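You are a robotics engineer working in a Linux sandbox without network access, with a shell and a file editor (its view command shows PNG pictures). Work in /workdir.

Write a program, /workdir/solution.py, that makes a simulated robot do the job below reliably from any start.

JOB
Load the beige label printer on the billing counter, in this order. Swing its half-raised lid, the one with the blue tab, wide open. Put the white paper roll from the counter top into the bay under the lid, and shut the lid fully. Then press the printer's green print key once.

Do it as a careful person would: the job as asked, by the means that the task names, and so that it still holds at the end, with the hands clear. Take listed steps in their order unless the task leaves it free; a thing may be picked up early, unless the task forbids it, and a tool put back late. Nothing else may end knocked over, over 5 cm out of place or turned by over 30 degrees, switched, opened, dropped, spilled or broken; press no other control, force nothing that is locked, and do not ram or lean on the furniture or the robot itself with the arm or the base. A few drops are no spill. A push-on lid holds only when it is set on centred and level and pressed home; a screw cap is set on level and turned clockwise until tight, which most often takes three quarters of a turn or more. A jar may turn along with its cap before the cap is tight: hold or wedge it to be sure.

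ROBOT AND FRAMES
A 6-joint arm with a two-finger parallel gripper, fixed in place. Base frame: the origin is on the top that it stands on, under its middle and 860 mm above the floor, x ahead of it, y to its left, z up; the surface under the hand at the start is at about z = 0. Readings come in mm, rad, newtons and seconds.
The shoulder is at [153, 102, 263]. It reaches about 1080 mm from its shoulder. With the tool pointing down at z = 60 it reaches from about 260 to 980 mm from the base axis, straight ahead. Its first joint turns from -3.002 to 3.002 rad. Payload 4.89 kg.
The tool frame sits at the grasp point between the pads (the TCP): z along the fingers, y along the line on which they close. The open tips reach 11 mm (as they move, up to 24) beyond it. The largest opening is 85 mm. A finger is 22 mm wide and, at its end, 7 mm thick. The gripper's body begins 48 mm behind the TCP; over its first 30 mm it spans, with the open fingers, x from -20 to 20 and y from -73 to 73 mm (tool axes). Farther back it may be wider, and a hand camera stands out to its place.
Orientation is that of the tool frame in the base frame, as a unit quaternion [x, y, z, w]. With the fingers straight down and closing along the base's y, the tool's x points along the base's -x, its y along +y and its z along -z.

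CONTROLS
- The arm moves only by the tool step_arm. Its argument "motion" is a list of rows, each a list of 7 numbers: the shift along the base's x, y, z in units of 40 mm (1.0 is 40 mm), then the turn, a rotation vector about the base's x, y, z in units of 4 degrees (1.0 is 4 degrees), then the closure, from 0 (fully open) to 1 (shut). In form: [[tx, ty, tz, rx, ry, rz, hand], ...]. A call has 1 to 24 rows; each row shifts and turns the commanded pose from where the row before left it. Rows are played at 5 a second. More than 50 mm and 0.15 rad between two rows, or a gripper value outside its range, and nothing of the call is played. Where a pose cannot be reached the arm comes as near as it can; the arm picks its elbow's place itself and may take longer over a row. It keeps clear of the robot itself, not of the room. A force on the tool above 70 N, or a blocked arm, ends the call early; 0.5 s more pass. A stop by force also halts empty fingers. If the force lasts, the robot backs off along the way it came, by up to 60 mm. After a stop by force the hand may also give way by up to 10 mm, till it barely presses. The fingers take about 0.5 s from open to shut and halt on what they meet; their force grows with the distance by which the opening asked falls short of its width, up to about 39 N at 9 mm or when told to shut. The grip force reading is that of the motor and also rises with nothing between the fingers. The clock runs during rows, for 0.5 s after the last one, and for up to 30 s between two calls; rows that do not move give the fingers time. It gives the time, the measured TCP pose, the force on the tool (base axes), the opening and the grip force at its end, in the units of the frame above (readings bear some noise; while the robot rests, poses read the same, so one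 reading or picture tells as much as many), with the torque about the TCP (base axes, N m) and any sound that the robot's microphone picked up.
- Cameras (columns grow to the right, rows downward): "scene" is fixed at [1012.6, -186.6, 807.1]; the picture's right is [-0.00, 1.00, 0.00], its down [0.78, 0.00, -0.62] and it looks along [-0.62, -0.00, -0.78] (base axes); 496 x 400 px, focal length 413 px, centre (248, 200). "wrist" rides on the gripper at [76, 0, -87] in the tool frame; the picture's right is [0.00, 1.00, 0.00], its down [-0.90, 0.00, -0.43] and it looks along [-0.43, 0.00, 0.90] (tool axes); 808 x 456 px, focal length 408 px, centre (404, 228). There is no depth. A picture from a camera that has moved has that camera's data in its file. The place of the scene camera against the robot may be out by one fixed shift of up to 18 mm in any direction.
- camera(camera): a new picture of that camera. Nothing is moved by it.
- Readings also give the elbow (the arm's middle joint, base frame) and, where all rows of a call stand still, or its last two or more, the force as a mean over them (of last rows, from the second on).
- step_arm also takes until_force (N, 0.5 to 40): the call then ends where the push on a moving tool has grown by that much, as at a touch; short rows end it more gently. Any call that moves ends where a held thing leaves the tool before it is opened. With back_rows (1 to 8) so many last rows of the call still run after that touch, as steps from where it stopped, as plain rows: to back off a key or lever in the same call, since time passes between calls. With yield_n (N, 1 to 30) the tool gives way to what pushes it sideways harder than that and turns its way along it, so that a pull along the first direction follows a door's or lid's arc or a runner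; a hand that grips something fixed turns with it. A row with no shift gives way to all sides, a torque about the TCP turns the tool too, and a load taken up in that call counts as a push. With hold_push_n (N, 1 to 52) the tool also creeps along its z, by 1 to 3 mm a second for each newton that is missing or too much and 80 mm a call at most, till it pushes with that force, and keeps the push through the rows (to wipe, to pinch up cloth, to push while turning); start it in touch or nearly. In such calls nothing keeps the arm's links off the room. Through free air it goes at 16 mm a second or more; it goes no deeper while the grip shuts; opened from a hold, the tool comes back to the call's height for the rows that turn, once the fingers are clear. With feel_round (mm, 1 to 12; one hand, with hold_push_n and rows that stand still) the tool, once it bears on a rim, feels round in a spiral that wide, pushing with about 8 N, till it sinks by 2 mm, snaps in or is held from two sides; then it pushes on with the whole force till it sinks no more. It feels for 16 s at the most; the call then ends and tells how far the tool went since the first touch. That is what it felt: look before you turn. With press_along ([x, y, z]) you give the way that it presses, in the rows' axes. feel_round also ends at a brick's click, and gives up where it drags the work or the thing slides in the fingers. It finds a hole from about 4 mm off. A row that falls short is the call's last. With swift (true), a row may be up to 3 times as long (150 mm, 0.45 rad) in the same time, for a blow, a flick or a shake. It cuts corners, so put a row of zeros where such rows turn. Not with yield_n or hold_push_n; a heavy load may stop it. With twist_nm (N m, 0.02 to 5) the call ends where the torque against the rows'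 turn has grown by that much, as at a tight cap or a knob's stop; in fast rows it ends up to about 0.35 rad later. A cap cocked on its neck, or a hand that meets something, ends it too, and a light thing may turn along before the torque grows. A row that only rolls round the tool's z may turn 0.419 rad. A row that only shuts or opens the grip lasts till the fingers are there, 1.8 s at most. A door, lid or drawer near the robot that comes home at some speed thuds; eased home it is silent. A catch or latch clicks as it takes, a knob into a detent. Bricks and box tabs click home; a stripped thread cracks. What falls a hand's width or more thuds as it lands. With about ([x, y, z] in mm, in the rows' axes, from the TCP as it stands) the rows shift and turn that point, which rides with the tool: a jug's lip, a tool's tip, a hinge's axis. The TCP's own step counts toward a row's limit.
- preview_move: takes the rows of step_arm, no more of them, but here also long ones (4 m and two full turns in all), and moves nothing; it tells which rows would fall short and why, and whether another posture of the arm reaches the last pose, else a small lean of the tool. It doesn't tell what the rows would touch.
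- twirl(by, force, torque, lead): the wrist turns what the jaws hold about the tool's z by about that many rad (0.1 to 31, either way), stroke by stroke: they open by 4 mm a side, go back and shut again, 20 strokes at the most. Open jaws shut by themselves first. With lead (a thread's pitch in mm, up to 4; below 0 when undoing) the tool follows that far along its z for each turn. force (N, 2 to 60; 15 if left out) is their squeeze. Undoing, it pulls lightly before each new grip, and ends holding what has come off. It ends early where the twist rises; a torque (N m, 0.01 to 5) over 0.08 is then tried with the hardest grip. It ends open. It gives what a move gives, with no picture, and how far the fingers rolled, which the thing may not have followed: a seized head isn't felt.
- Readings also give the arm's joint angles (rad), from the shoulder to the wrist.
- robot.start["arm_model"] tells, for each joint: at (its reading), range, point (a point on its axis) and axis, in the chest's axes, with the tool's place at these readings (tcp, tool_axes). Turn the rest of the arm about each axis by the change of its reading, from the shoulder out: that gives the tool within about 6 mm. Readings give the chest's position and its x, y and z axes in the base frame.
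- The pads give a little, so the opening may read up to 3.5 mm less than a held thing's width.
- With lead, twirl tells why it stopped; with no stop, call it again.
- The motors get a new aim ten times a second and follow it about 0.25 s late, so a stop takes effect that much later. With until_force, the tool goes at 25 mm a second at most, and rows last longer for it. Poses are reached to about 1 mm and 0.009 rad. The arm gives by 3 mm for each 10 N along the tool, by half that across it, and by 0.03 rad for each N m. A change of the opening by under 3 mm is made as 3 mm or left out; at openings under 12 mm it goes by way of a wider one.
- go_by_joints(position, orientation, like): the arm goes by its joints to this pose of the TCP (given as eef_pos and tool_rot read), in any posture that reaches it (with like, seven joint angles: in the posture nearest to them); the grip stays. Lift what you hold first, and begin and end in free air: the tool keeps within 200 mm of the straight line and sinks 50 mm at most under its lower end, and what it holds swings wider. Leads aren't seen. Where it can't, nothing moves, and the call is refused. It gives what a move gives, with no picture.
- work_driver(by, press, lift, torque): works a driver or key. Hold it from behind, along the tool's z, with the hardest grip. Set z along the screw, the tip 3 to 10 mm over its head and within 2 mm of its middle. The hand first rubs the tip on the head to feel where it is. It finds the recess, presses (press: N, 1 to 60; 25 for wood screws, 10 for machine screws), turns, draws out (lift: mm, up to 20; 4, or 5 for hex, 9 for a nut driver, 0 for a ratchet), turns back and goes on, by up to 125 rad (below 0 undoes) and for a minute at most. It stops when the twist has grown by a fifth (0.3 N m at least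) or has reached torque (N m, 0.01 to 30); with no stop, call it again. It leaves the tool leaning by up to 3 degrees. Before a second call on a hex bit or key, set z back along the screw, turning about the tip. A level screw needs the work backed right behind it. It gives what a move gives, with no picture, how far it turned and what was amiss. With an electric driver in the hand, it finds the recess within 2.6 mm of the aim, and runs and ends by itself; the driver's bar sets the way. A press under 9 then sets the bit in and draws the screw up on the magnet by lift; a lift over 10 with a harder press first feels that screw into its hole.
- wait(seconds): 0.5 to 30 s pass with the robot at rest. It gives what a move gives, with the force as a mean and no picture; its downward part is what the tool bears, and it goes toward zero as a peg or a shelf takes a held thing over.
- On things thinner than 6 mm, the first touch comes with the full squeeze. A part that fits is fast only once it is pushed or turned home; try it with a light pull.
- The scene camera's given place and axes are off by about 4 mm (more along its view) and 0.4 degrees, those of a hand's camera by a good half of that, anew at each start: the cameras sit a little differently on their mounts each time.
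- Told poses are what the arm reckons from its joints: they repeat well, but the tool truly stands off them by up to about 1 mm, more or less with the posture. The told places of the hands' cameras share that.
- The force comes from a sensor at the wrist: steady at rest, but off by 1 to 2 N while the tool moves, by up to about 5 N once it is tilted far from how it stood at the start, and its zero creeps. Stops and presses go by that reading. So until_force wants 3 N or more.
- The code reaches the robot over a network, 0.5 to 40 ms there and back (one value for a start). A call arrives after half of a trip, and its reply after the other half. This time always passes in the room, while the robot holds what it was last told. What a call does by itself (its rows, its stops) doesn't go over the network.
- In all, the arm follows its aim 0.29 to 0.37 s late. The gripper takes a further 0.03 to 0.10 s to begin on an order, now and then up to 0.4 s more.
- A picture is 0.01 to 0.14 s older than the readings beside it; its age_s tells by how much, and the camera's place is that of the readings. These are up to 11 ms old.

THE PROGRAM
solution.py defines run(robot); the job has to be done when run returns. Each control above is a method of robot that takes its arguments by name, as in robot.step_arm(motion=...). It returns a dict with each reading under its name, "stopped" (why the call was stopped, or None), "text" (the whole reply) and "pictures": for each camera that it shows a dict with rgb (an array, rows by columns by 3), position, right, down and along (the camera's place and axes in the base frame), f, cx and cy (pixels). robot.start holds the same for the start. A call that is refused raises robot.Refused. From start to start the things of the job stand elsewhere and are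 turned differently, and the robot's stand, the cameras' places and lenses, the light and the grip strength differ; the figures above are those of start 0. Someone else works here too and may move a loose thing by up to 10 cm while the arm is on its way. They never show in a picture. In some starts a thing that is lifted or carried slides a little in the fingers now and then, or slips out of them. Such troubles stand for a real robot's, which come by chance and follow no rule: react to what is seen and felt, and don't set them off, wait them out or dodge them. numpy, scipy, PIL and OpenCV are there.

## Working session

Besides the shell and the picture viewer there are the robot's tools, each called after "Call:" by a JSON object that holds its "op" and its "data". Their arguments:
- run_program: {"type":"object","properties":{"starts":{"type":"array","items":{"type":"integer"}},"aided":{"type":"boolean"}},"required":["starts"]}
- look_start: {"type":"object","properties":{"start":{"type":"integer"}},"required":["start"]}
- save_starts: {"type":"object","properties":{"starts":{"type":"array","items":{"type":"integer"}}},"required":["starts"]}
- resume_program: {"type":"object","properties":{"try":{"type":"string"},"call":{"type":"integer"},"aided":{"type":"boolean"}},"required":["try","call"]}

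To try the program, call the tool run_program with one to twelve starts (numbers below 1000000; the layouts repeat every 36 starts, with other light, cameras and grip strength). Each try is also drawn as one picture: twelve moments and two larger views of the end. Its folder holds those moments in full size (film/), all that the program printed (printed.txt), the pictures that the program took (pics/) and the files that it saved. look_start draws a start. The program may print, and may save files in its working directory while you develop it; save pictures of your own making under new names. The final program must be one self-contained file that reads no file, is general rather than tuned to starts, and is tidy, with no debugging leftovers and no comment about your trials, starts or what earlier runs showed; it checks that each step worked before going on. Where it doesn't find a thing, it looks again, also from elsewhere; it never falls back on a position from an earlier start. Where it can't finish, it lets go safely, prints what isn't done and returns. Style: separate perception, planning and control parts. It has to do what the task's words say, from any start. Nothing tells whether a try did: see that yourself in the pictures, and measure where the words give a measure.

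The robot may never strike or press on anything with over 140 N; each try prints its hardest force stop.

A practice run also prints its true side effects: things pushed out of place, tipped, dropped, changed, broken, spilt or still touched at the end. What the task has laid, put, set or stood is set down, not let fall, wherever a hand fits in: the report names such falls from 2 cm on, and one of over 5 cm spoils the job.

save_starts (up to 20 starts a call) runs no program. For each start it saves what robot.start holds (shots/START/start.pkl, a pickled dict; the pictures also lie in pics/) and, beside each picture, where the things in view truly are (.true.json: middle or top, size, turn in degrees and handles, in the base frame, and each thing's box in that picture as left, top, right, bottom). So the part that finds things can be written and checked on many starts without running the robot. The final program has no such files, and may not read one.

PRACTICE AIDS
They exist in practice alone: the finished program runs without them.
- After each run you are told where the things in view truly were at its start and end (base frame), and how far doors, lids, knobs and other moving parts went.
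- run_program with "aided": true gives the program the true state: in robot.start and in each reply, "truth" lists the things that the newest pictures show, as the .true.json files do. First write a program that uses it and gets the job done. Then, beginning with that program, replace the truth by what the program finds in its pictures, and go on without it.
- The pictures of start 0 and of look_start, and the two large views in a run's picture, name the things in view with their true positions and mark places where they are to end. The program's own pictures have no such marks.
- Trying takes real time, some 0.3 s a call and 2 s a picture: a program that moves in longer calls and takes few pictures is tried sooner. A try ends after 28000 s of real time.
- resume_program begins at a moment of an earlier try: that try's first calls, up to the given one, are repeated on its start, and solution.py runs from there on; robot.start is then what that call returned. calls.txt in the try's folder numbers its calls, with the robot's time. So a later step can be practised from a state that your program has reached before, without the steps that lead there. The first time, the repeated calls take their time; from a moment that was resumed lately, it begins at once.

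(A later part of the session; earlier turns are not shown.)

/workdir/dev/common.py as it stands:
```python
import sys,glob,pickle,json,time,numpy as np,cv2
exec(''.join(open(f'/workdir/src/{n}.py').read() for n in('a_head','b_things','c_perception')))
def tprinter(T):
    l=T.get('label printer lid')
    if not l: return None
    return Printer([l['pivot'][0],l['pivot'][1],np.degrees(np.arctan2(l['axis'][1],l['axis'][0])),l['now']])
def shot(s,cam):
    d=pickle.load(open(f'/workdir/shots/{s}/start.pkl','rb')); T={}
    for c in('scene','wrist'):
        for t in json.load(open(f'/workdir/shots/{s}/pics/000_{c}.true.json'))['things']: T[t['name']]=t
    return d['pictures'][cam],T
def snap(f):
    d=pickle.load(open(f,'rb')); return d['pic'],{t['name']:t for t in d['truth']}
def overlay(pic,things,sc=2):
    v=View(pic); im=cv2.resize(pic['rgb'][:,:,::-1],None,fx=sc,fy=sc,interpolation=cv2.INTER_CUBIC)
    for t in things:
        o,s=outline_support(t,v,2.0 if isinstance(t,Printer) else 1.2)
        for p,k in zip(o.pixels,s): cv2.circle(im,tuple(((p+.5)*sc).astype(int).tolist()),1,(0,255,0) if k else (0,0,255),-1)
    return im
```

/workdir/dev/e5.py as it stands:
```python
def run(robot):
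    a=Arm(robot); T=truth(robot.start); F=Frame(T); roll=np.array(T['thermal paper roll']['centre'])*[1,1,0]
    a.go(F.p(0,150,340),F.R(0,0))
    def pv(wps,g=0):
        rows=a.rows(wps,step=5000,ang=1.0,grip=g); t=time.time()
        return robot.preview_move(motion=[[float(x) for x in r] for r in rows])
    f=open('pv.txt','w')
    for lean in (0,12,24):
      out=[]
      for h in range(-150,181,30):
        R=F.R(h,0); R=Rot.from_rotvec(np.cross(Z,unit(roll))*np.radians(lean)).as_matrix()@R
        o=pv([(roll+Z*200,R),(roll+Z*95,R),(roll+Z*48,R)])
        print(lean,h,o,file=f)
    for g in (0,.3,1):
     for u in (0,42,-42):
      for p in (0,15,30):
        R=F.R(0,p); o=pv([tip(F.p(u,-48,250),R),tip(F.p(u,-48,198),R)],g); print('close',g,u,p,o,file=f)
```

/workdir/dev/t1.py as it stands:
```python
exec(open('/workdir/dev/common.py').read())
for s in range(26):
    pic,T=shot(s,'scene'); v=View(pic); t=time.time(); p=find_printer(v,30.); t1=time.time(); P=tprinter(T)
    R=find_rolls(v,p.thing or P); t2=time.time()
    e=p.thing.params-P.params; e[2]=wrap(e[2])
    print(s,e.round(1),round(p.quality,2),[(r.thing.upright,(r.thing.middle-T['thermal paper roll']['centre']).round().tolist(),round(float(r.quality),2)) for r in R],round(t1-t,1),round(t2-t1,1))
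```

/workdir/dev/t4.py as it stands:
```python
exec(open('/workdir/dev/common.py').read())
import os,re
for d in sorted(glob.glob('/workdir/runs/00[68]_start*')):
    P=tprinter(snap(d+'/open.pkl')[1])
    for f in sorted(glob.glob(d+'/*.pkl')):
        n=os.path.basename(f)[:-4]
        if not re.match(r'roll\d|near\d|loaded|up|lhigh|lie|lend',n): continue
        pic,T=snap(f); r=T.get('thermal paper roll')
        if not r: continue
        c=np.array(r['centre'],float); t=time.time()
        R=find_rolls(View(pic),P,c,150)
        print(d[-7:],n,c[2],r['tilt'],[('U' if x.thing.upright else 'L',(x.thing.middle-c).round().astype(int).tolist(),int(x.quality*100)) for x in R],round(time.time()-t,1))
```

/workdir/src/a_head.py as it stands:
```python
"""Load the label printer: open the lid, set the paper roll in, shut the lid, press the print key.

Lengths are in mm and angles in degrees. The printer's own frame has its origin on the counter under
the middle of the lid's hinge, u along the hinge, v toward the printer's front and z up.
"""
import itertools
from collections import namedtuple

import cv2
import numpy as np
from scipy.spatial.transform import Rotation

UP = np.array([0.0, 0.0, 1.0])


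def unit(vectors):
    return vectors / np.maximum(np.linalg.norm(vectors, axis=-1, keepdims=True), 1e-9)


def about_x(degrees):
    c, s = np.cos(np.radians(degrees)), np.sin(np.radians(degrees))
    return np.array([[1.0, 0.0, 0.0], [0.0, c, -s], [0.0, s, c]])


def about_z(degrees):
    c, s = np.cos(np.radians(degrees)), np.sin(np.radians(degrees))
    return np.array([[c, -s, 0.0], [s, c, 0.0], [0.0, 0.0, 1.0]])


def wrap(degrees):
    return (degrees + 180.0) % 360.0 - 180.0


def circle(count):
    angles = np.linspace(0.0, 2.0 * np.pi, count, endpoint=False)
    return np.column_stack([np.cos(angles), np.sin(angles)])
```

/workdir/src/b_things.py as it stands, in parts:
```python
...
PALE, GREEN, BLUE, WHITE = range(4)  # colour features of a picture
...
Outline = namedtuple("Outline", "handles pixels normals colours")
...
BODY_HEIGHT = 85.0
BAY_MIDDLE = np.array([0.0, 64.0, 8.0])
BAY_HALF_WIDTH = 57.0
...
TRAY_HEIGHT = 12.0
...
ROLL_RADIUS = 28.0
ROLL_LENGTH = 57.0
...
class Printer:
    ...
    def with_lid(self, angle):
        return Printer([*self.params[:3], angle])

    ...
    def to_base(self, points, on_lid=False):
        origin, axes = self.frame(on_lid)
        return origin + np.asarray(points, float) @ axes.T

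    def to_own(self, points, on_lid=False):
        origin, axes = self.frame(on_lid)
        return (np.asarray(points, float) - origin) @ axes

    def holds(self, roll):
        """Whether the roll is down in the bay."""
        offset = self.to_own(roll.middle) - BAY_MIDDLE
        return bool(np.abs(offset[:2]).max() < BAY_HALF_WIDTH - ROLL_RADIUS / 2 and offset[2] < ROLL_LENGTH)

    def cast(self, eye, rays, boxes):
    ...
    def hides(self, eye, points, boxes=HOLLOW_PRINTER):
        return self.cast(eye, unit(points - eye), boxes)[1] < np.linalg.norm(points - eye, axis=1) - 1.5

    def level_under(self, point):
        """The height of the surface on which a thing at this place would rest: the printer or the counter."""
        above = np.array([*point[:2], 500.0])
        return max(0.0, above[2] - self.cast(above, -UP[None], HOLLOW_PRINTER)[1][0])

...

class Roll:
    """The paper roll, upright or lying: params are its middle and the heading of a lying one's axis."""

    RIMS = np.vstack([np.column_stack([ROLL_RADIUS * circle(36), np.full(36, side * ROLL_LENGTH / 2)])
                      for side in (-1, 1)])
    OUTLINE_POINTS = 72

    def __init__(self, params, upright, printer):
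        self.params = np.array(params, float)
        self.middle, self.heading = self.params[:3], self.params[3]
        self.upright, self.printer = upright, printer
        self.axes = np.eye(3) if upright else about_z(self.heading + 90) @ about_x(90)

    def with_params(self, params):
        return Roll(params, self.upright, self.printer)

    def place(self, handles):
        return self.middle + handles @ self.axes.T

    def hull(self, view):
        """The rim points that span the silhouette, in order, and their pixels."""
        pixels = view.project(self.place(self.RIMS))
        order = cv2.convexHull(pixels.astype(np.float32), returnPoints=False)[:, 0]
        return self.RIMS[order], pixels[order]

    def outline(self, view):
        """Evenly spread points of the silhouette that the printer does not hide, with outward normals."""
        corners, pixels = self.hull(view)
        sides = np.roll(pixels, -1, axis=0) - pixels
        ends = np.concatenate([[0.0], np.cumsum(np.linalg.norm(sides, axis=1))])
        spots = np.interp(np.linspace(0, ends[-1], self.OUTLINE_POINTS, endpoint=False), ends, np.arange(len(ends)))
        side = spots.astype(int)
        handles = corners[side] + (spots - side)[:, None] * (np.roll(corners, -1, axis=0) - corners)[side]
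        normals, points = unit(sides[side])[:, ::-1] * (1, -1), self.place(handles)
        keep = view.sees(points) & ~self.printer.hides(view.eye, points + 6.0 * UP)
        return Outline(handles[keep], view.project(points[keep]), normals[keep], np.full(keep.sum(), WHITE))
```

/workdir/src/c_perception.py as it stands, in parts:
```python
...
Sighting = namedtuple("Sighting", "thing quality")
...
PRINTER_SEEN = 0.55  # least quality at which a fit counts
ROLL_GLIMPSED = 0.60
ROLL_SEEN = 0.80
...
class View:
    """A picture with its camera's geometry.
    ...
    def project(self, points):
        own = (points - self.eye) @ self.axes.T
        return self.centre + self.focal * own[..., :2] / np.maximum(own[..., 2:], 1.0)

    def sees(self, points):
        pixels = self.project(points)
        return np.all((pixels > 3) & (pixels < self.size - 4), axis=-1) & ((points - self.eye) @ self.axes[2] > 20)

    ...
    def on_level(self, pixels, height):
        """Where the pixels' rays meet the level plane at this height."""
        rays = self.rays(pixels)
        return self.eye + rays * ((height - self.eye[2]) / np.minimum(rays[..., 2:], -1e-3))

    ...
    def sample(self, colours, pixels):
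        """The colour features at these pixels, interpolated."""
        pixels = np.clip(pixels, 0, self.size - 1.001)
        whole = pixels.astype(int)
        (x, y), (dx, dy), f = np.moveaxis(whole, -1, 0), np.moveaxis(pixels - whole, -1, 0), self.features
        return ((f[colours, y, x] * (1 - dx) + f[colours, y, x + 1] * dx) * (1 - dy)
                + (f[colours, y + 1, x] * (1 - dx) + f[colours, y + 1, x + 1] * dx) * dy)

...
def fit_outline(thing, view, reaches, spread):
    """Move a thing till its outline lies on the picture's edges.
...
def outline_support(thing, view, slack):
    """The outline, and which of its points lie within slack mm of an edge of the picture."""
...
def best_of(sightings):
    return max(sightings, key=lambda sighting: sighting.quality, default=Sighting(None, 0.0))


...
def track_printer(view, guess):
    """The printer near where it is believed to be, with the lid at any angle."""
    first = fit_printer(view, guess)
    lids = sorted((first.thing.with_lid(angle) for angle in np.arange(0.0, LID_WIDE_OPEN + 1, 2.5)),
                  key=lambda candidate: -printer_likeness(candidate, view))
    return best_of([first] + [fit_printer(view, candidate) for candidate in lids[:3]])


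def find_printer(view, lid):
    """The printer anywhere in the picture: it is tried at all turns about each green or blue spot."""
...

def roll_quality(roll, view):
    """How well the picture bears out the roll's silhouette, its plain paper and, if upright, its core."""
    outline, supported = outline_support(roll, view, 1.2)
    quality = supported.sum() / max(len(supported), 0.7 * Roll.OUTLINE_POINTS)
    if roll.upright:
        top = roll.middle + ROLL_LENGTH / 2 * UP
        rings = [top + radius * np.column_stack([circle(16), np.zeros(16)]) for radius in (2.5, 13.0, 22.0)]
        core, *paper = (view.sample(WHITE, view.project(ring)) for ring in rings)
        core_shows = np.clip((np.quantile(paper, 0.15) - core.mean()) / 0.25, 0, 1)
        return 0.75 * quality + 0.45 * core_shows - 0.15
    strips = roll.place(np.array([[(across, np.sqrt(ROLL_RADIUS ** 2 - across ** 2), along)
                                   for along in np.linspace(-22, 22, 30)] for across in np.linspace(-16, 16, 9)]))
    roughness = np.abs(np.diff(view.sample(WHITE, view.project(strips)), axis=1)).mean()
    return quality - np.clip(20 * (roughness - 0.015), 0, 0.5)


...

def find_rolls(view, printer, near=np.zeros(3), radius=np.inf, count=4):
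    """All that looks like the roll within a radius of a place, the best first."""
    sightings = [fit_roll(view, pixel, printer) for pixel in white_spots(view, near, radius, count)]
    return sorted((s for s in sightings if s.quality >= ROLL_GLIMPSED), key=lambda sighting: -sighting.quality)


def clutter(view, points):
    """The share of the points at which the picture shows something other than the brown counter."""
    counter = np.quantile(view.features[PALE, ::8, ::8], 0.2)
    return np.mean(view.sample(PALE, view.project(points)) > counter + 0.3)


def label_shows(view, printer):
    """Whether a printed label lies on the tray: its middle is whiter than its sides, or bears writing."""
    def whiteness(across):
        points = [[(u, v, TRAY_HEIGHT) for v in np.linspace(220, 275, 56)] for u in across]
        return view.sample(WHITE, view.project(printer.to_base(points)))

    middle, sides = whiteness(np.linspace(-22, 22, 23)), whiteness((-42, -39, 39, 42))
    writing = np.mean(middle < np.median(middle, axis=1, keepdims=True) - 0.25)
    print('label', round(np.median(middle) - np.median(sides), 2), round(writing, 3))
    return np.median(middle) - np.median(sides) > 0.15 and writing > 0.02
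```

View /tmp/g.png

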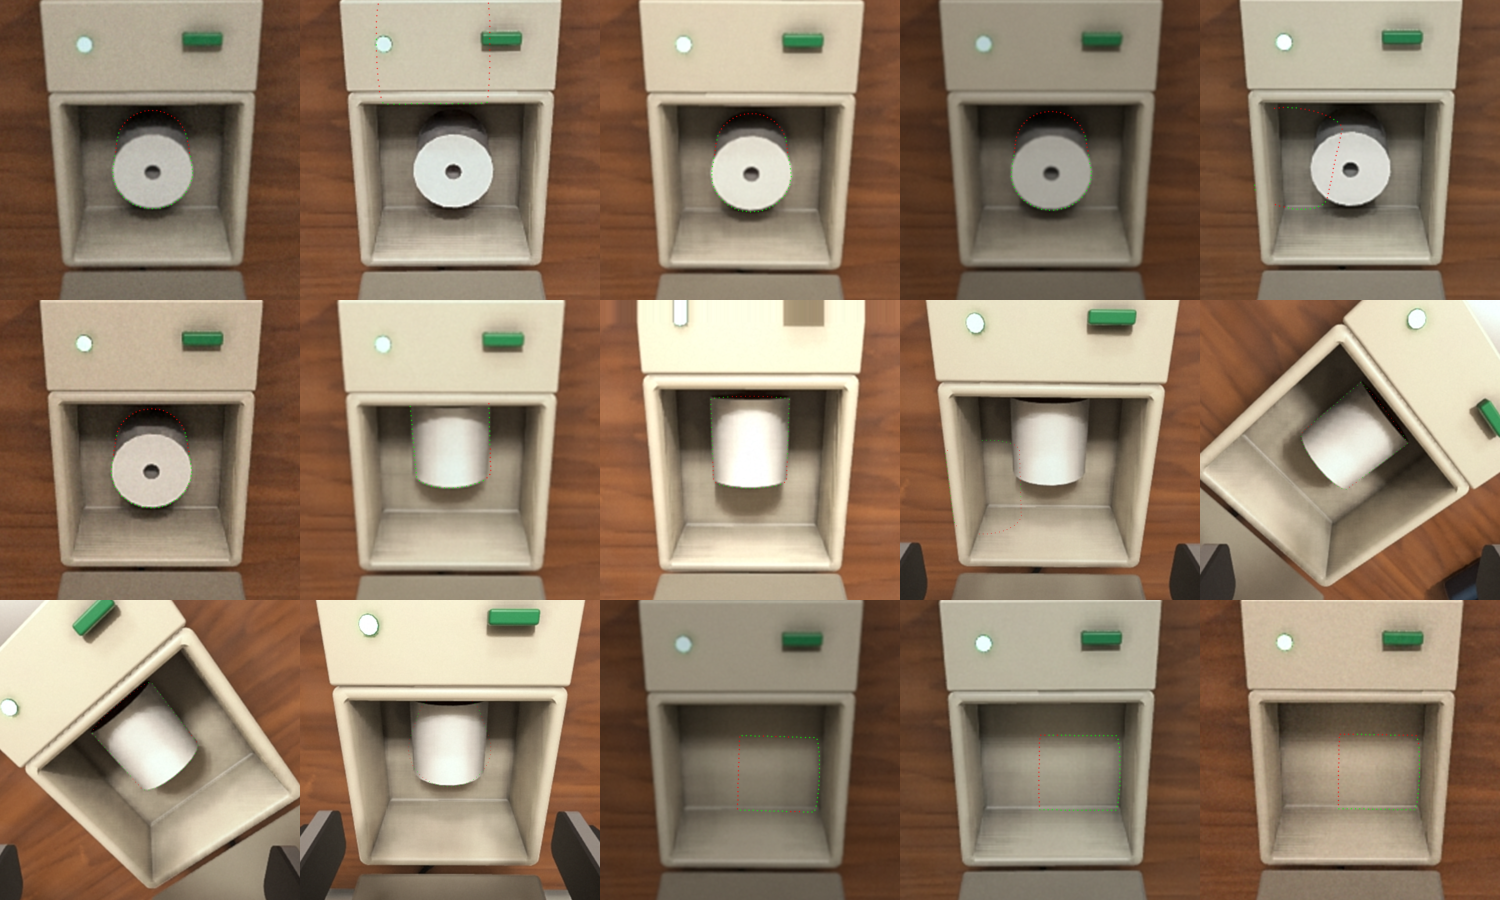

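```bash
cd /workdir && python - <<'EOF'
p='src/b_things.py'; s=open(p).read()
a=s.index('class Roll:')
s=s[:a]+'''class Roll:
    """The paper roll, upright or lying: params are its middle and the heading of a lying one's axis."""

    BOTTOM_RIM, TOP_RIM = (np.column_stack([ROLL_RADIUS * circle(36), np.full(36, side * ROLL_LENGTH / 2)])
                           for side in (-1, 1))
    LOOP_POINTS = 60

    def __init__(self, params, upright, printer):
        self.params = np.array(params, float)
        self.middle, self.heading = self.params[:3], self.params[3]
        self.bottom, self.top = (self.middle + side * ROLL_LENGTH / 2 * UP for side in (-1, 1))
        self.upright, self.printer = upright, printer
        self.axes = np.eye(3) if upright else about_z(self.heading + 90) @ about_x(90)

    def with_params(self, params):
        return Roll(params, self.upright, self.printer)

    def place(self, handles):
        return self.middle + handles @ self.axes.T

    def loop(self, view, rims):
        """Points spread evenly round the rims as the picture shows them, and their outward normals."""
        pixels = view.project(self.place(rims))
        order = cv2.convexHull(pixels.astype(np.float32), returnPoints=False)[:, 0]
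        corners, pixels = rims[order], pixels[order]
        sides = np.roll(pixels, -1, axis=0) - pixels
        ends = np.concatenate([[0.0], np.cumsum(np.linalg.norm(sides, axis=1))])
        spots = np.interp(np.linspace(0, ends[-1], self.LOOP_POINTS, endpoint=False), ends, np.arange(len(ends)))
        side = spots.astype(int)
        handles = corners[side] + (spots - side)[:, None] * (np.roll(corners, -1, axis=0) - corners)[side]
        return handles, unit(sides[side])[:, ::-1] * (1, -1)

    def outline(self, view):
        """The silhouette and an upright roll's top rim, as far as the printer does not hide them."""
        loops = [self.loop(view, np.vstack([self.BOTTOM_RIM, self.TOP_RIM]))]
        if self.upright:
            loops.append(self.loop(view, self.TOP_RIM))
        handles, normals = (np.vstack(column) for column in zip(*loops))
        points = self.place(handles)
        keep = view.sees(points) & ~self.printer.hides(view.eye, points + 6.0 * UP)
        return Outline(handles[keep], view.project(points[keep]), normals[keep], np.full(keep.sum(), WHITE))


'''
s=s.replace('''    def holds(self, roll):
        """Whether the roll is down in the bay."""
        offset = self.to_own(roll.middle) - BAY_MIDDLE
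        return bool(np.abs(offset[:2]).max() < BAY_HALF_WIDTH - ROLL_RADIUS / 2 and offset[2] < ROLL_LENGTH)
''','''    def holds(self, roll):
        """Whether the roll is down in the bay."""
        offset = self.to_own(roll.bottom) - BAY_MIDDLE
        return bool(np.abs(offset[:2]).max() < BAY_HALF_WIDTH - ROLL_RADIUS / 2 and offset[2] < ROLL_RADIUS)
''')
open(p,'w').write(s)

p='src/c_perception.py'; s=open(p).read()
a=s.index('def roll_quality'); b=s.index('def find_rolls')
s=s[:a]+'''def whiter_than_printer(view, printer, points):
    """Whether the picture at each point is brighter and less yellow than the printer's top."""
    beige = view.project(printer.to_base([(u, v, BODY_HEIGHT) for u in (-55, -20, 5, 55) for v in (138, 148, 176)]))
    brighter, bluer = (view.sample(colour, view.project(points)) - np.median(view.sample(colour, beige))
                       for colour in (WHITE, BLUE))
    return brighter + 2.0 * bluer > 0.08


def bay_is_loaded(view, printer):
    """Whether white paper shows in the open bay."""
    across = np.linspace(-45.0, 45.0, 19)
    points = printer.to_base(BAY_MIDDLE + [(u, v, ROLL_LENGTH - 3.0) for u in across for v in across])
    return whiter_than_printer(view, printer, points).mean() > 0.06


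def roll_quality(roll, view):
    """How well the picture bears out the roll's outline, its plain white paper and, if upright, its core."""
    outline, supported = outline_support(roll, view, 1.2)
    rings = [roll.top + radius * np.column_stack([circle(16), np.zeros(16)]) for radius in (2.5, 13.0, 22.0)]
    if roll.printer.level_under(roll.middle) > 0 and whiter_than_printer(view, roll.printer, rings[1]).mean() < 0.3:
        return 0.0
    if roll.upright:
        core, *paper = (view.sample(WHITE, view.project(ring)) for ring in rings)
        core_shows = np.clip((np.quantile(paper, 0.15) - core.mean()) / 0.25, 0, 1)
        return 0.8 * supported.sum() / max(len(supported), 1.5 * Roll.LOOP_POINTS) + 0.45 * core_shows - 0.15
    strips = roll.place(np.array([[(across, np.sqrt(ROLL_RADIUS ** 2 - across ** 2), along)
                                   for along in np.linspace(-22, 22, 30)] for across in np.linspace(-16, 16, 9)]))
    roughness = np.abs(np.diff(view.sample(WHITE, view.project(strips)), axis=1)).mean()
    return supported.sum() / max(len(supported), 0.7 * Roll.LOOP_POINTS) - np.clip(20 * (roughness - 0.015), 0, 0.5)


def fit_roll(view, pixel, printer):
    """The upright or lying roll that best explains a white spot, on the counter or on top of something."""
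    sightings = []
    for height in (0.0, BODY_HEIGHT / 2, BODY_HEIGHT):
        level = printer.level_under(view.on_level(pixel, height + ROLL_LENGTH))
        known = abs(level - height) < 15.0
        bottom = level if known else height
        middle = view.on_level(pixel, bottom + ROLL_LENGTH / 2)
        under_top = view.on_level(pixel, bottom + ROLL_LENGTH) - ROLL_LENGTH / 2 * UP
        guesses = [Roll([*point, 0.0], True, printer) for point in (middle, under_top)]
        guesses += [Roll([*(middle + under_top) / 2, heading], False, printer) for heading in range(0, 180, 30)]
        for guess in guesses:
            roll = fit_outline(guess, view, (14, 9, 5, 3), (30.0, 30.0, 0.2 if known else 4.0, 30.0))
            sightings.append(Sighting(roll, roll_quality(roll, view) - (0.0 if known else 0.08)))
        if best_of(sightings).quality > 0.85:
            break
    return best_of(sightings)


'''+s[b:]
a=s.index('def label_shows')
s=s[:a]+'''def label_shows(view, printer):
    """Whether a printed label lies on the tray, whose middle is then much whiter than its sides."""
    def whiteness(across):
        points = [(u, v, TRAY_HEIGHT) for u in across for v in np.linspace(220, 275, 12)]
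        return np.median(view.sample(WHITE, view.project(printer.to_base(points))))

    return whiteness(np.linspace(-22, 22, 9)) - whiteness((-42, -39, 39, 42)) > 0.2


'''
open(p,'w').write(s)
EOF
sed -i "s/^    print(d,n,round(b.quality,2),.*/    print(d,n,round(b.quality,2),bay_is_loaded(v,P))/" dev/t6.py
python dev/t6.py;  python dev/t4.py | python -c "
import sys
for l in sys.stdin:
    if l.count('(')!=1 or int(l.split('], ')[1].split(')')[0])<92: print(l.rstrip()[:150])
"; sed -i 's/R=find_rolls(v,p.thing or P)/R=find_rolls(v,p.thing or P,count=8)/' dev/t1.py; python dev/t1.py | cut -c1-175
```

```text
006_start1 loaded 0.94 True
006_start10 loaded 0.93 True
006_start2 loaded 0.95 True
006_start21 loaded 0.94 True
006_start4 loaded 0.93 True
006_start7 loaded 0.93 True
008_start2 lend 0.83 True
008_start2 lhigh 0.72 True
008_start2 lie0 0.33 True
008_start2 lie1 0.73 True
008_start2 lie2 0.65 True
008_start2 lie3 0.22 True
006_start21 open 0.0 False
006_start4 open 0.0 False
006_start7 open 0.0 False
start15 loaded 29.0 0 [] 0.0
_start4 roll0 29.0 0 [('U', [0, 1, -1], 108), ('U', [0, 3, 4], 90)] 0.5
_start4 roll1 29.0 0 [('U', [-1, 1, -1], 108), ('U', [-1, 1, 2], 99)] 0.5
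start10 lend 41.0 0 [('U', [2, -2, -1], 85)] 0.4
start10 up0 29.0 0 [('U', [2, -1, -1], 100), ('L', [27, -40, 90], 66)] 0.6
_start2 lend 36.0 90 [('L', [0, -1, 1], 80)] 0.6
_start2 lhigh 36.0 90 [('L', [2, 0, 0], 70)] 0.6
_start2 lie0 36.0 90 [] 0.7
_start2 lie1 36.0 90 [('L', [0, -1, 0], 73)] 0.7
_start2 lie2 36.0 90 [('L', [1, -1, 1], 65)] 0.7
_start2 lie3 36.0 90 [] 0.8
_start7 lend 29.0 0 [] 0.2
0 [-4.7 -5.2 -0.  -0.7] 0.89 [(True, [-7.0, -7.0, -0.0], 1.07), (False, [-468.0, 7.0, -0.0], 0.93), (False, [-918.0, -152.0, -0.0], 0.8)] 1.2 0.9
1 [ 17.2 -16.5  -0.4  -1.5] 0.9 [(True, [13.0, -20.0, -0.0], 1.07), (False, [-479.0, -155.0, -0.0], 0.9), (False, [-1044.0, -9.0, -0.0], 0.68), (False, [-375.0, -322.0, -0.0],
2 [-0.3  9.6  0.2  0.2] 0.86 [(True, [-4.0, 9.0, -0.0], 1.03), (False, [-469.0, -166.0, -0.0], 0.68)] 1.2 1.0
3 [-0.3 13.9  0.3  0.1] 0.87 [(True, [-0.0, 13.0, -0.0], 1.06)] 1.2 1.0
4 [ 9.2 -0.8 -1.  -1.7] 0.6 [(True, [13.0, -5.0, -1.0], 1.05), (False, [-694.0, -116.0, 85.0], 0.69), (False, [-152.0, -91.0, -0.0], 0.66)] 1.1 1.0
5 [ 5.1 -9.9 -0.9 -1.2] 0.72 [(True, [11.0, -12.0, -0.0], 1.06), (False, [-104.0, -90.0, -0.0], 0.83)] 1.2 1.1
6 [-0.8 -1.8  0.2  0.3] 0.9 [(True, [-0.0, -1.0, -1.0], 1.06), (False, [-1386.0, 319.0, -0.0], 0.63), (False, [-1579.0, 159.0, -0.0], 0.62)] 1.2 1.0
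7 [ 6.  -6.7 -0.8 -0.5] 0.88 [(True, [8.0, -10.0, -0.0], 1.05)] 1.2 1.0
8 [-1.1 -2.7  0.1 -0.3] 0.9 [(True, [-1.0, -4.0, -0.0], 1.05), (False, [-1254.0, -558.0, -0.0], 0.78), (False, [-1200.0, -633.0, -0.0], 0.78), (False, [-386.0, -212.0, -0.0], 
9 [ 8.  -2.4 -0.3 -0.3] 0.64 [(True, [7.0, -7.0, -0.0], 1.05), (False, [-230.0, -171.0, -1.0], 0.75), (False, [-1003.0, 2.0, 86.0], 0.67)] 1.2 1.1
10 [ 3.1 -4.6 -0.4  0. ] 0.81 [(True, [5.0, -7.0, -0.0], 1.05), (False, [-1046.0, 70.0, 43.0], 0.62), (False, [-1144.0, 406.0, -0.0], 0.6)] 1.1 1.0
11 [10.5 -5.  -0.4 -1. ] 0.82 [(True, [11.0, -6.0, -0.0], 1.07), (False, [-276.0, 71.0, 43.0], 0.85)] 1.1 1.0
12 [-17.9  -8.3  -0.1  -0.2] 0.84 [(True, [-16.0, -7.0, -0.0], 1.07), (False, [-722.0, -490.0, -0.0], 0.6)] 1.1 1.1
13 [1.9 2.5 0.6 0.9] 0.98 [(True, [4.0, 4.0, -0.0], 1.09), (False, [-363.0, 8.0, 85.0], 0.72), (True, [-483.0, 16.0, -0.0], 0.67), (False, [-311.0, -155.0, -1.0], 0.66), (Fals
14 [-10.2  12.9  -0.   -0.1] 0.82 [(True, [-12.0, 11.0, -0.0], 1.05), (False, [297.0, -59.0, -1.0], 0.62), (False, [-312.0, -148.0, -0.0], 0.61)] 1.2 1.0
15 [10.6 -5.3 -0.5 -0.4] 0.68 [(True, [10.0, -10.0, -0.0], 1.06)] 1.2 1.0
16 [-7.9 -4.2 -0.4 -1. ] 0.78 [(True, [-5.0, -7.0, -0.0], 1.05), (False, [-104.0, -97.0, -0.0], 0.69), (False, [-706.0, -95.0, -0.0], 0.68)] 1.2 1.0
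17 [ 1.4 -4.5  0.1 -1. ] 0.7 [(True, [-1.0, -6.0, -1.0], 1.06)] 1.2 1.1
18 [-12.   10.6  -0.1  -0.4] 0.87 [(True, [-11.0, 10.0, -0.0], 1.07), (False, [-566.0, -564.0, -0.0], 0.68)] 1.2 1.0
19 [-8.5  3.5  0.2 -0.3] 0.84 [(True, [-9.0, 4.0, -0.0], 1.06), (False, [283.0, 140.0, -1.0], 0.73)] 1.3 1.0
20 [ 6.8 18.1 -0.2 -0.1] 0.82 [(True, [6.0, 14.0, -0.0], 1.07)] 1.2 1.0
21 [-10.5  -5.6  -0.1   0.1] 0.76 [(True, [-8.0, -7.0, -0.0], 1.05), (False, [-757.0, -486.0, -0.0], 0.6)] 1.2 1.0
22 [17.7  2.7 -0.  -0.1] 0.91 [(True, [17.0, 2.0, -0.0], 1.07), (False, [-926.0, -672.0, -0.0], 0.65)] 1.2 1.0
23 [-7.6 -8.3 -0.7 -1.3] 0.67 [(True, [-5.0, -10.0, -1.0], 1.05), (False, [-119.0, -137.0, 43.0], 0.71)] 1.3 1.1
24 [-0.1 -5.2 -0.6 -0.5] 0.67 [(True, [3.0, -8.0, -0.0], 1.05), (False, [-54.0, -134.0, -0.0], 0.82)] 1.1 1.1
25 [ 8.1  3.4 -0.1 -1.1] 0.84 [(True, [9.0, 5.0, -0.0], 1.06), (False, [-166.0, -78.0, -0.0], 0.74), (False, [464.0, 4.0, -1.0], 0.68)] 1.2 1.0
```

```bash
cd /workdir && sed -i 's/^PRINTER_SEEN = 0.55.*/PRINTER_GLIMPSED, PRINTER_SEEN = 0.45, 0.62  # qualities at which a fit is worth a closer look, or counts/; s/^ROLL_GLIMPSED = 0.60$/ROLL_GLIMPSED, ROLL_SEEN = 0.60, 0.80/; /^ROLL_SEEN = 0.80$/d' src/c_perception.py && cat > src/d_planning.py <<'EOF'
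# ======================================================================================================
# Planning
# ======================================================================================================

Pose = namedtuple("Pose", "position axes")
Grasp = namedtuple("Grasp", "pose gap yaw pitch hold")  # hold: the TCP's height over the roll's bottom
Carry = namedtuple("Carry", "lift across lower")
LidPush = namedtuple("LidPush", "gap approach swing finish")
KeyPress = namedtuple("KeyPress", "approach touch")

FINGERS_DOWN = np.array([[0.0, 1.0, 0.0], [1.0, 0.0, 0.0], [0.0, 0.0, -1.0]])
WIDEST_GAP = 85.0
RELEASE_GAP = ROLL_LENGTH + 6.0
FINGER_HALF_WIDTH = 11.0
FINGERTIP_THICKNESS = 7.0

TRAVEL_HEIGHT = 280.0  # of the TCP: above the open lid
CARRY_HEIGHT = 112.0  # of the roll's bottom: above the print key
HOVER_HEIGHT = 45.0  # above the grasp
LOOKOUT = np.array([450.0, 0.0, 400.0])
LEAST_CLEARANCE = 2.5


def tool_axes(yaw, pitch=0.0):
    """Fingers down with the hand camera toward +y, the wrist leaning that way by pitch, all turned by yaw."""
    return about_z(yaw) @ about_x(-pitch) @ FINGERS_DOWN


def yaw_of(axes):
    return np.degrees(np.arctan2(axes[1, 1], axes[0, 1]))


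def outward_yaw(point):
    """The yaw at which the hand camera is on the side away from the robot's base."""
    return np.degrees(np.arctan2(point[1], point[0])) - 90.0


def shifted(pose, shift):
    return Pose(pose.position + shift, pose.axes)


def raised_to(pose, height):
    return shifted(pose, max(0.0, height - pose.position[2]) * UP)


def tip_length(gap):
    return np.interp(gap, (0.0, 58.0, WIDEST_GAP), (24.0, 19.5, 11.0))


def tips_at(point, axes, gap):
    return Pose(point - tip_length(gap) * axes[:, 2], axes)


def hand_points(pose, gap):
    """Points on the outside of the fingers, the gripper's body and the hand camera."""
    tip = tip_length(gap)
    depths = np.linspace(-78.0, tip, 20)
    knots = (-78.0, -48.0, tip - 51.0, tip)
    half_x = np.interp(depths, knots, (20.0, 20.0, 13.0, FINGER_HALF_WIDTH))
    half_y = np.interp(depths, knots, (65.0, gap / 2 + 31.0, gap / 2 + 31.0, gap / 2 + FINGERTIP_THICKNESS))
    points = [np.column_stack([x * half_x, y * half_y, depths]) for x in (-1, 0, 1) for y in (-1, 1)]
    points.append(list(itertools.product((-65.0, -30.0, 54.0, 76.0, 98.0), (-25.0, 0.0, 25.0), (-107.0, -70.0))))
    return pose.position + np.vstack(points) @ pose.axes.T


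def crossings(start, goal):
    """Straight paths between two poses, the wrist turning the short way round or, to spare its limit, the long."""
    short = wrap(yaw_of(goal.axes) - yaw_of(start.axes))
    for turn in (short, short - np.copysign(360.0, short)):
        yield [Pose(start.position + share * (goal.position - start.position), about_z(share * turn) @ start.axes)
               for share in (1 / 3, 2 / 3)] + [goal]


def routes(start, goal):
    """Paths through free air: up, across and down."""
    if np.linalg.norm(goal.position - start.position) < 60.0 and np.allclose(goal.axes, start.axes, atol=0.1):
        yield [goal]
    up = raised_to(start, TRAVEL_HEIGHT)
    for crossing in crossings(up, raised_to(goal, TRAVEL_HEIGHT)):
        yield [up] + crossing + [goal]


def views_of_printer(printer, yaw=0.0, forward=150.0):
    """Poses from which the hand camera shows the printer."""
    for across, pitch in ((0, 0), (40, 0), (-40, 0), (0, 15)):
        yield Pose(printer.to_base((across, forward, 330.0)), tool_axes(printer.yaw + yaw, pitch))


def views_from_above(place, printer):
    """Poses from which the hand camera looks down on a roll at this place."""
    position = place + 190.0 * UP
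    for yaw, pitch in ((printer.yaw, 0), (outward_yaw(place), 0), (outward_yaw(place), 12), (outward_yaw(place), -15)):
        yield Pose(position, tool_axes(yaw, pitch))


def lid_openings(printer):
    """Ways to reach under the lid with shut fingers and swing it up to its stop."""
    for last_pitch, across in itertools.product((20.0, 35.0), (0.0, 35.0, -35.0)):
        def under(angle, along, below):
            pitch = np.interp(angle, (LID_HALF_RAISED, LID_WIDE_OPEN), (50.0, last_pitch))
            point = printer.with_lid(angle).to_base((across, along, -below), on_lid=True)
            return tips_at(point, tool_axes(printer.yaw, pitch), 0.0)

        swing = [under(angle, 112.0, 15.0) for angle in np.linspace(printer.lid, LID_WIDE_OPEN - 4.0, 8)]
        yield LidPush(0.0, under(printer.lid, 160.0, 27.0), [under(printer.lid, 112.0, 27.0)] + swing,
                      under(LID_WIDE_OPEN + 1.0, 112.0, 15.0))


def lid_closings(printer):
    """Ways to reach behind the lid, astride its tab or beside it, and swing it down."""
    for pitch, (across, gap) in itertools.product((0.0, 15.0, 30.0), ((0.0, 60.0), (44.0, 0.0), (-44.0, 0.0))):
        axes = tool_axes(printer.yaw, pitch)

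        def upon(angle):
            point = printer.with_lid(angle).to_base((across, 108.0, LID_HALF_THICKNESS), on_lid=True)
            return tips_at(point - FINGER_HALF_WIDTH * axes[:, 0], axes, gap)

        swing = [upon(angle) for angle in np.linspace(printer.lid + 11.0 + pitch / 6, 4.0, 11)]
        yield LidPush(gap, shifted(swing[0], -55.0 * axes[:, 2]), swing, upon(-4.0))


def lid_lift(pose, gap):
    """How far the fingertips' front edge is above the top of a shut lid."""
    edge = pose.position + tip_length(gap) * pose.axes[:, 2] + FINGER_HALF_WIDTH * pose.axes[:, 0]
    return edge[2] - HINGE_HEIGHT - LID_HALF_THICKNESS


def key_presses(printer):
    """Ways to set the shut fingertips on the printer's top just in front of the key, which slides backward."""
    spot = printer.to_base((KEY_MIDDLE[0], KEY_FRONT + FINGERTIP_THICKNESS + 7.0, BODY_HEIGHT))
    for yaw in (90.0, -90.0):
        touching = tips_at(spot, tool_axes(printer.yaw + yaw), 0.0)
        yield KeyPress(shifted(touching, 20.0 * UP), shifted(touching, -7.0 * UP))


def grasps(roll, printer, view):
    """Ways to take the roll that keep clear of the printer; first those with nothing else near the fingers."""
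    if roll.upright:
        holds = [(yaw, hold, cost) for yaw in printer.yaw + np.arange(-180, 180, 15)
                 for hold, cost in ((51.0, 0.0), (64.0, 20.0))]
    else:
        holds = [(roll.heading + turn, hold, cost) for turn in (0, 180) for hold, cost in ((49.0, 0.0), (62.0, 20.0))]
        holds += [(roll.heading + turn, 42.0, 30.0) for turn in (90, 270)]
    beside = np.array(list(itertools.product((-11.0, 0.0, 11.0), (-56.0, -47.0, -38.0, 38.0, 47.0, 56.0), (16.0,))))
    ranked = []
    for (yaw, hold, cost), gap, pitch in itertools.product(holds, (WIDEST_GAP, 70.0), (0.0, 12.0, 22.0)):
        if pitch and abs(wrap(yaw - outward_yaw(roll.middle))) > 90.0:
            continue
        pose = Pose(roll.bottom + hold * UP, tool_axes(yaw, pitch))
        hand = np.vstack([hand_points(pose, gap), hand_points(pose, 2 * ROLL_RADIUS)])
        clearance = printer.clearance(np.vstack([hand + rise * UP for rise in (0.0, 40.0, 80.0)]))
        if clearance >= LEAST_CLEARANCE:
            cost += 60.0 * clutter(view, pose.position + beside @ tool_axes(yaw).T) + max(0.0, 12.0 - clearance)
            cost += abs(abs(wrap(yaw - printer.yaw)) - 45.0) / 20.0 + pitch / 2.0 + (WIDEST_GAP - gap) / 3.0
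            ranked.append((cost, Grasp(pose, gap, yaw, pitch, hold)))
    return [grasp for _, grasp in sorted(ranked, key=lambda pair: pair[0])]


def carries(grasp, printer):
    """Ways from a grasp to the bay's floor. The fingers fit into the bay only along its diagonals."""
    bottom = grasp.pose.position[2] - grasp.hold
    lift = raised_to(grasp.pose, max(CARRY_HEIGHT, bottom + 25.0) + grasp.hold)
    floor = printer.to_base(BAY_MIDDLE) + grasp.hold * UP
    for yaw in sorted((printer.yaw + 45.0, printer.yaw - 45.0), key=lambda yaw: abs(wrap(yaw - grasp.yaw))):
        lean = (BODY_HEIGHT - floor[2]) * np.tan(np.radians(grasp.pitch)) * about_z(yaw)[:, 1]
        lower = Pose(floor - lean, tool_axes(yaw, grasp.pitch))
        over = raised_to(lower, lift.position[2])
        for crossing in crossings(lift, shifted(over, 60.0 * printer.front)):
            yield Carry(lift, crossing + [over], lower)


EOF
cat > src/e_control.py <<'EOF'
# ======================================================================================================
# Control
# ======================================================================================================

SHIFT_UNIT = 40.0
TURN_UNIT = 4.0
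ROWS_PER_CALL = 24
TURN_PER_ROW = 7.0
ARRIVAL_TOLERANCE = 5.0


class Unfinished(Exception):
    """The job cannot be taken further."""


class Arm:
    """The robot, driven along paths of poses."""

    def __init__(self, robot):
        self.robot = robot
        self.reading = robot.start
        self.closure = float(np.clip(1.0 - self.gap / WIDEST_GAP, 0.0, 1.0))
        self.clicks = 0

    @property
    def pose(self):
        return Pose(np.array(self.reading["eef_pos"], float), Rotation.from_quat(self.reading["tool_rot"]).as_matrix())

    @property
    def gap(self):
        return self.reading["finger_gap"]

    def rows(self, path, step, turn_step):
        rows = []
        for start, goal in zip([self.pose] + path, path):
            shift = goal.position - start.position
            turn = Rotation.from_matrix(goal.axes @ start.axes.T).as_rotvec(degrees=True)
            count = int(max(1, np.ceil(np.linalg.norm(shift) / step), np.ceil(np.linalg.norm(turn) / turn_step)))
            rows += [[*(shift / count / SHIFT_UNIT).tolist(), *(turn / count / TURN_UNIT).tolist(), self.closure]] * count
        return rows

    def play(self, rows, **stops):
        """Play rows to their end, unless something stops them; tells whether they all ran."""
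        for first in range(0, len(rows), ROWS_PER_CALL):
            self.reading = self.robot.step_arm(motion=rows[first:first + ROWS_PER_CALL], **stops)
            self.clicks += str(self.reading.get("heard") or "").count("click")
            if self.reading["stopped"]:
                return False
        return True

    def reaches(self, path):
        return "fall short" not in self.robot.preview_move(motion=self.rows(path, np.inf, np.inf))["text"]

    def route(self, goal, onward=()):
        """A path through free air to a pose from which the onward poses are in reach as well, or None."""
        return next((path for path in routes(self.pose, goal) if self.reaches(path + list(onward))), None)

    def move(self, path, step=40.0):
        """Follow a path and settle; tells whether the tool got to its end."""
        ran = self.play(self.rows(path + path[-1:], step, TURN_PER_ROW))
        return ran and np.linalg.norm(self.pose.position - path[-1].position) < ARRIVAL_TOLERANCE

    def feel(self, path, force, step=10.0):
        """Follow a path slowly till the tool meets a force; tells whether it got to the end without."""
        return self.play(self.rows(path, step, TURN_PER_ROW), until_force=force)

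    def shift(self, shift):
        return self.move([shifted(self.pose, shift)], step=20.0)

    def nudge(self, shift):
        self.play([[*(shift / SHIFT_UNIT).tolist(), 0.0, 0.0, 0.0, self.closure]])

    def travel(self, goals):
        """Go to the first of these poses that is in reach; tells whether there was one."""
        path = next(filter(None, map(self.route, goals)), None)
        if path and not self.move(path):
            raise Unfinished("the arm was held up on its way")
        return path is not None

    def set_gap(self, gap):
        closure = 1.0 - gap / WIDEST_GAP
        if abs(closure - self.closure) > 0.01:
            self.closure = closure
            self.nudge(np.zeros(3))

    def wait(self, seconds):
        self.reading = self.robot.wait(seconds=seconds)

    def picture(self, camera):
        return self.robot.camera(camera=camera)["pictures"][camera]


EOF
cat > src/f_job.py <<'EOF'
# ======================================================================================================
# The job
# ======================================================================================================

TRIES = 3
ROLL_TRIES = 10
KEY_STEP = 0.7


class Job:
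    def __init__(self, robot):
        self.arm = Arm(robot)
        self.printer = None
        self.camera_offset = np.zeros(3)  # of the hand camera from its told place, in the tool's axes

    # Looking ------------------------------------------------------------------------------------------

    def look(self):
        return View(self.arm.picture("wrist"), self.arm.pose.axes @ self.camera_offset)

    def look_from(self, poses):
        """The hand camera's view, with the fingers out of the way, from the first of these poses in reach."""
        if not self.arm.travel(poses):
            return None
        self.arm.set_gap(WIDEST_GAP)
        return self.look()

    def views_around(self):
        """Views for a search: from where the arm is, then all round from high above the counter."""
        yield View(self.arm.picture("scene"))
        yield self.look()
        for yaw in (90.0, 0.0, -90.0, 180.0):
            view = self.look_from([Pose(LOOKOUT, tool_axes(yaw))])
            if view:
                yield view
                yield View(self.arm.picture("scene"))

    def printer_guesses(self, lid):
        if self.printer:
            yield self.printer.with_lid(lid)
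        for view in self.views_around():
            sighting = find_printer(view, lid)
            if sighting.quality >= PRINTER_GLIMPSED:
                yield sighting.thing

    def watch_printer(self, lid, yaw=0.0, forward=150.0):
        """Measure the printer's place and its lid's angle from above; gives the view."""
        for guess in self.printer_guesses(lid):
            view = self.look_from(views_of_printer(guess, yaw, forward))
            sighting = track_printer(view, guess) if view else Sighting(None, 0.0)
            if sighting.quality >= PRINTER_SEEN:
                self.printer = sighting.thing
                return view
        raise Unfinished("the printer is not to be seen")

    def locate_printer(self):
        """Look at the printer from opposite sides: half of the difference is the hand camera's own error."""
        bays = []
        for yaw in (90.0, -90.0):
            self.watch_printer(LID_HALF_RAISED, yaw, forward=120.0)
            bays.append(self.printer.to_base(BAY_MIDDLE))
        error = (bays[1] - bays[0]) / 2
        if np.linalg.norm(error) < 8.0:
            self.camera_offset = -error @ self.arm.pose.axes
        self.watch_printer(self.printer.lid)

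    def roll_places(self, expected):
        if expected is not None:
            yield expected
        for view in self.views_around():
            for roll, _ in find_rolls(view, self.printer, count=8):
                if self.printer.to_own(roll.middle)[1] > -ROLL_LENGTH:  # not in the wall behind the printer
                    yield roll.middle

    def find_roll(self, expected):
        """The roll as seen from right above it, and that view. It is None if it is only known to be in the bay."""
        for place in self.roll_places(expected):
            for _ in range(TRIES):
                view = self.look_from(views_from_above(place, self.printer))
                if not view:
                    break
                roll, quality = best_of(find_rolls(view, self.printer, place, 180.0))
                if quality < ROLL_SEEN and self.bay_shows_paper(view):
                    return None, view
                if not roll:
                    break
                moved, place = np.linalg.norm(roll.middle - place), roll.middle
                if moved < 40.0:
                    if quality >= ROLL_SEEN:
                        return roll, view
                    break
        raise Unfinished("the paper roll is not to be seen")

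    def bay_shows_paper(self, view):
        overhead = np.linalg.norm((self.arm.pose.position - self.printer.to_base(BAY_MIDDLE))[:2]) < 100.0
        return overhead and bay_is_loaded(view, self.printer)

    # The lid ------------------------------------------------------------------------------------------

    def push_lid(self, pushes, swing_force, finish_force):
        """Make the first push that is in reach; tells whether it swung freely and ended against something."""
        for push in pushes:
            route = self.arm.route(push.approach, push.swing + [push.finish])
            if route:
                self.arm.set_gap(push.gap)
                return (self.arm.move(route) and self.arm.feel(push.swing, swing_force)
                        and not self.arm.feel([push.finish], finish_force, step=1.2))
        raise Unfinished("the lid is out of reach")

    def open_lid(self):
        for _ in range(TRIES):
            self.push_lid(lid_openings(self.printer), swing_force=6.0, finish_force=3.0)
            self.arm.shift(25.0 * self.printer.front + 10.0 * UP)
            self.watch_printer(LID_WIDE_OPEN)
            if self.printer.lid > LID_WIDE_OPEN - 9.0:
                return
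        raise Unfinished("the lid does not stay wide open")

    def shut_lid(self):
        for _ in range(TRIES):
            touched = self.push_lid(lid_closings(self.printer), swing_force=8.0, finish_force=6.0)
            seated = touched and abs(lid_lift(self.arm.pose, self.arm.gap)) < 3.5
            self.watch_printer(0.0, forward=200.0)
            if seated and self.printer.lid < 6.0:
                return
        raise Unfinished("the lid does not shut")

    # The roll -----------------------------------------------------------------------------------------

    def holding_roll(self):
        return self.arm.closure == 1.0 and 2 * ROLL_RADIUS - 6.0 < self.arm.gap < ROLL_LENGTH + 3.0

    def plan_transfer(self, roll, view):
        """The best grasp from which the bay is in reach, with the way to it and the way on; or None."""
        for grasp in grasps(roll, self.printer, view):
            route = self.arm.route(shifted(grasp.pose, HOVER_HEIGHT * UP), [grasp.pose])
            for carry in carries(grasp, self.printer) if route else ():
                if self.arm.reaches(route + [grasp.pose, carry.lift] + carry.across + [carry.lower]):
                    return route, grasp, carry
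        return None

    def take_roll(self, roll, route, grasp):
        """Grip the roll if a last close look shows it still there; tells whether the fingers hold it."""
        if not self.arm.move(route):
            return False
        close = best_of(find_rolls(self.look(), self.printer, roll.middle, 40.0, count=2)).thing
        if not close or np.linalg.norm((close.middle - roll.middle)[:2]) > 7.0:
            return False
        self.arm.set_gap(grasp.gap)
        if not self.arm.feel([grasp.pose], 5.0):
            return False
        self.arm.set_gap(0.0)
        if not self.holding_roll():
            self.arm.set_gap(grasp.gap)
        return self.holding_roll()

    def set_down(self, pose):
        """Lower the roll till it bears on something, and let go if that is at about the height of the pose."""
        bears = not self.arm.feel([shifted(pose, -6.0 * UP)], 4.0) and self.holding_roll()
        if bears and self.arm.pose.position[2] < pose.position[2] + 16.0:
            self.arm.set_gap(RELEASE_GAP)
            return True
        return False

    def put_back(self, grasp, carry):
        """Return the roll to the free spot from which it was taken."""
        up = raised_to(self.arm.pose, carry.lift.position[2])
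        path = next((path for path in crossings(up, carry.lift) if self.arm.reaches([up] + path)), None)
        if path:
            self.arm.move([up] + path, step=30.0)
        self.let_go()

    def let_go(self):
        """Set down whatever is held right below the hand, and open the fingers."""
        if self.holding_roll():
            self.arm.feel([shifted(self.arm.pose, (ROLL_RADIUS - self.arm.pose.position[2]) * UP)], 4.0)
            self.arm.set_gap(RELEASE_GAP)

    def load_roll(self):
        expected = None
        for _ in range(ROLL_TRIES):
            roll, view = self.find_roll(expected)
            transfer = roll and self.plan_transfer(roll, view)
            if not transfer:
                if roll and not self.printer.holds(roll):
                    raise Unfinished("there is no way to grip the paper roll")
                print("The roll lies in the bay with no room for the fingers around it; it stays as it is.")
            else:
                route, grasp, carry = transfer
                expected = roll.middle
                if not self.take_roll(roll, route, grasp):
                    continue
                if not (self.arm.move([carry.lift], step=20.0) and self.arm.move(carry.across, step=30.0)
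                        and self.set_down(carry.lower)):
                    self.arm.wait(1.0)
                    if self.holding_roll():
                        self.put_back(grasp, carry)
                        self.watch_printer(self.printer.lid)
                    else:
                        print("The roll slipped out of the fingers; looking for it again.")
                        expected = np.array([*self.arm.pose.position[:2], ROLL_LENGTH / 2])
                    continue
            if bay_is_loaded(self.watch_printer(self.printer.lid), self.printer):
                return
            expected = self.printer.to_base(BAY_MIDDLE) + ROLL_LENGTH / 2 * UP
        raise Unfinished("the paper roll could not be set into the bay")

    # The key ------------------------------------------------------------------------------------------

    def slide_key(self):
        """Feel for the printer's top, then edge against the key till it clicks; tells whether it did."""
        for press in key_presses(self.printer):
            route = self.arm.route(press.approach, [press.touch])
            if route:
                break
        else:
            raise Unfinished("the print key is out of reach")
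        self.arm.set_gap(0.0)
        if not self.arm.move(route) or self.arm.feel([press.touch], 4.0, step=2.0):
            return False
        if abs(self.arm.pose.position[2] - tip_length(0.0) - BODY_HEIGHT) > 3.5:
            return False
        self.arm.nudge(1.5 * UP)
        self.arm.nudge(-3.0 * self.printer.front)
        before, deepest = self.arm.clicks, KEY_FRONT + FINGERTIP_THICKNESS - KEY_TRAVEL - 3.0
        for _ in range(30):
            clicked = self.arm.clicks > before
            self.arm.nudge(-KEY_STEP * self.printer.front)
            if clicked or self.printer.to_own(self.arm.pose.position)[1] < deepest:
                break
        self.arm.shift(8.0 * self.printer.front)
        return self.arm.clicks > before

    def press_key(self):
        for _ in range(TRIES):
            clicked = self.slide_key()
            if label_shows(self.watch_printer(0.0, forward=220.0), self.printer):
                return
            if clicked:
                raise Unfinished("the key clicked, but no label shows on the tray")
        raise Unfinished("the print key does not go in")


def run(robot):
    job = Job(robot)
    steps = [("find the printer", job.locate_printer), ("open the lid", job.open_lid),
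             ("put the roll into the bay", job.load_roll), ("shut the lid", job.shut_lid),
             ("press the print key", job.press_key)]
    for number, (_, step) in enumerate(steps):
        try:
            step()
        except (Unfinished, robot.Refused) as reason:
            print(f"Stopped, as {reason}. Not done: {', '.join(name for name, _ in steps[number:])}.")
            job.let_go()
            job.arm.move([raised_to(job.arm.pose, TRAVEL_HEIGHT)])
            return
    print("Done: the roll is in the printer, the lid is shut and a label has been printed.")
EOF
cat > dev/log.py <<'EOF'


# ---- development logging (not part of the final program)
_run = run
class _Spy:
    def __init__(s, r): s.r=r; s.start=r.start; s.Refused=r.Refused; s.f=open('log.txt','w'); s.n=0
    def w(s,*a): print(*a,file=s.f,flush=True)
    def step_arm(s,motion,**k):
        o=s.r.step_arm(motion=motion,**k); s.rep('step',len(motion),k,o); return o
    def wait(s,**k):
        o=s.r.wait(**k); s.rep('wait',0,k,o); return o
    def rep(s,what,n,k,o):
        import inspect
        who='<'.join(f.function for f in inspect.stack(0)[3:7] if f.function not in('run','play','<module>'))
        extra=[l for l in o['text'].split('\n') if 'reach' in l]
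        s.w(o['time'],who,n,k or '',o['eef_pos'],'F',o['wrist_force'],'gap',o['finger_gap'],'q7',o['joint angles'][6],(o['stopped'] or '')[:60],o.get('heard') or '',extra or '')
    def preview_move(s,motion):
        o=s.r.preview_move(motion=motion); s.w('   preview',len(motion),o['text'][:130].replace('\n',' ')); return o
    def camera(s,camera):
        s.n+=1; s.w('   picture',s.n,camera); return s.r.camera(camera=camera)
def run(robot):
    spy=_Spy(robot); g=globals()
    def wrapf(name,fmt):
        f=g[name]
        def h(*a,**k):
            r=f(*a,**k); spy.w('   ',name,fmt(r)); return r
        g[name]=h
    sg=lambda s: (None if s.thing is None else (getattr(s.thing,'upright',''),s.thing.params.round(1).tolist()),round(float(s.quality),2))
    wrapf('track_printer',sg); wrapf('find_rolls',lambda L:[sg(s) for s in L]); wrapf('bay_is_loaded',str); wrapf('label_shows',str); wrapf('lid_lift',str)
    wrapf('grasps',lambda L:(len(L),[(round(x.yaw),x.pitch,x.gap,x.hold) for x in L[:3]]))
    _run(spy)
EOF
cat > build.sh <<'EOF'
#!/bin/bash
cd /workdir; cat src/[a-f]_*.py "$@" > solution.py; python -m py_compile solution.py && wc -l solution.py
EOF
chmod +x build.sh; tail -5 src/a_head.py | cat -A | tail -4; ./build.sh dev/log.py; grep -n "preview" -A3 dev/e5.py | head -20
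```

```text
    angles = np.linspace(0.0, 2.0 * np.pi, count, endpoint=False)$
    return np.column_stack([np.cos(angles), np.sin(angles)])$
$
$
1030 solution.py
6:        return robot.preview_move(motion=[[float(x) for x in r] for r in rows])
7-    f=open('pv.txt','w')
8-    for lean in (0,12,24):
9-      out=[]
```

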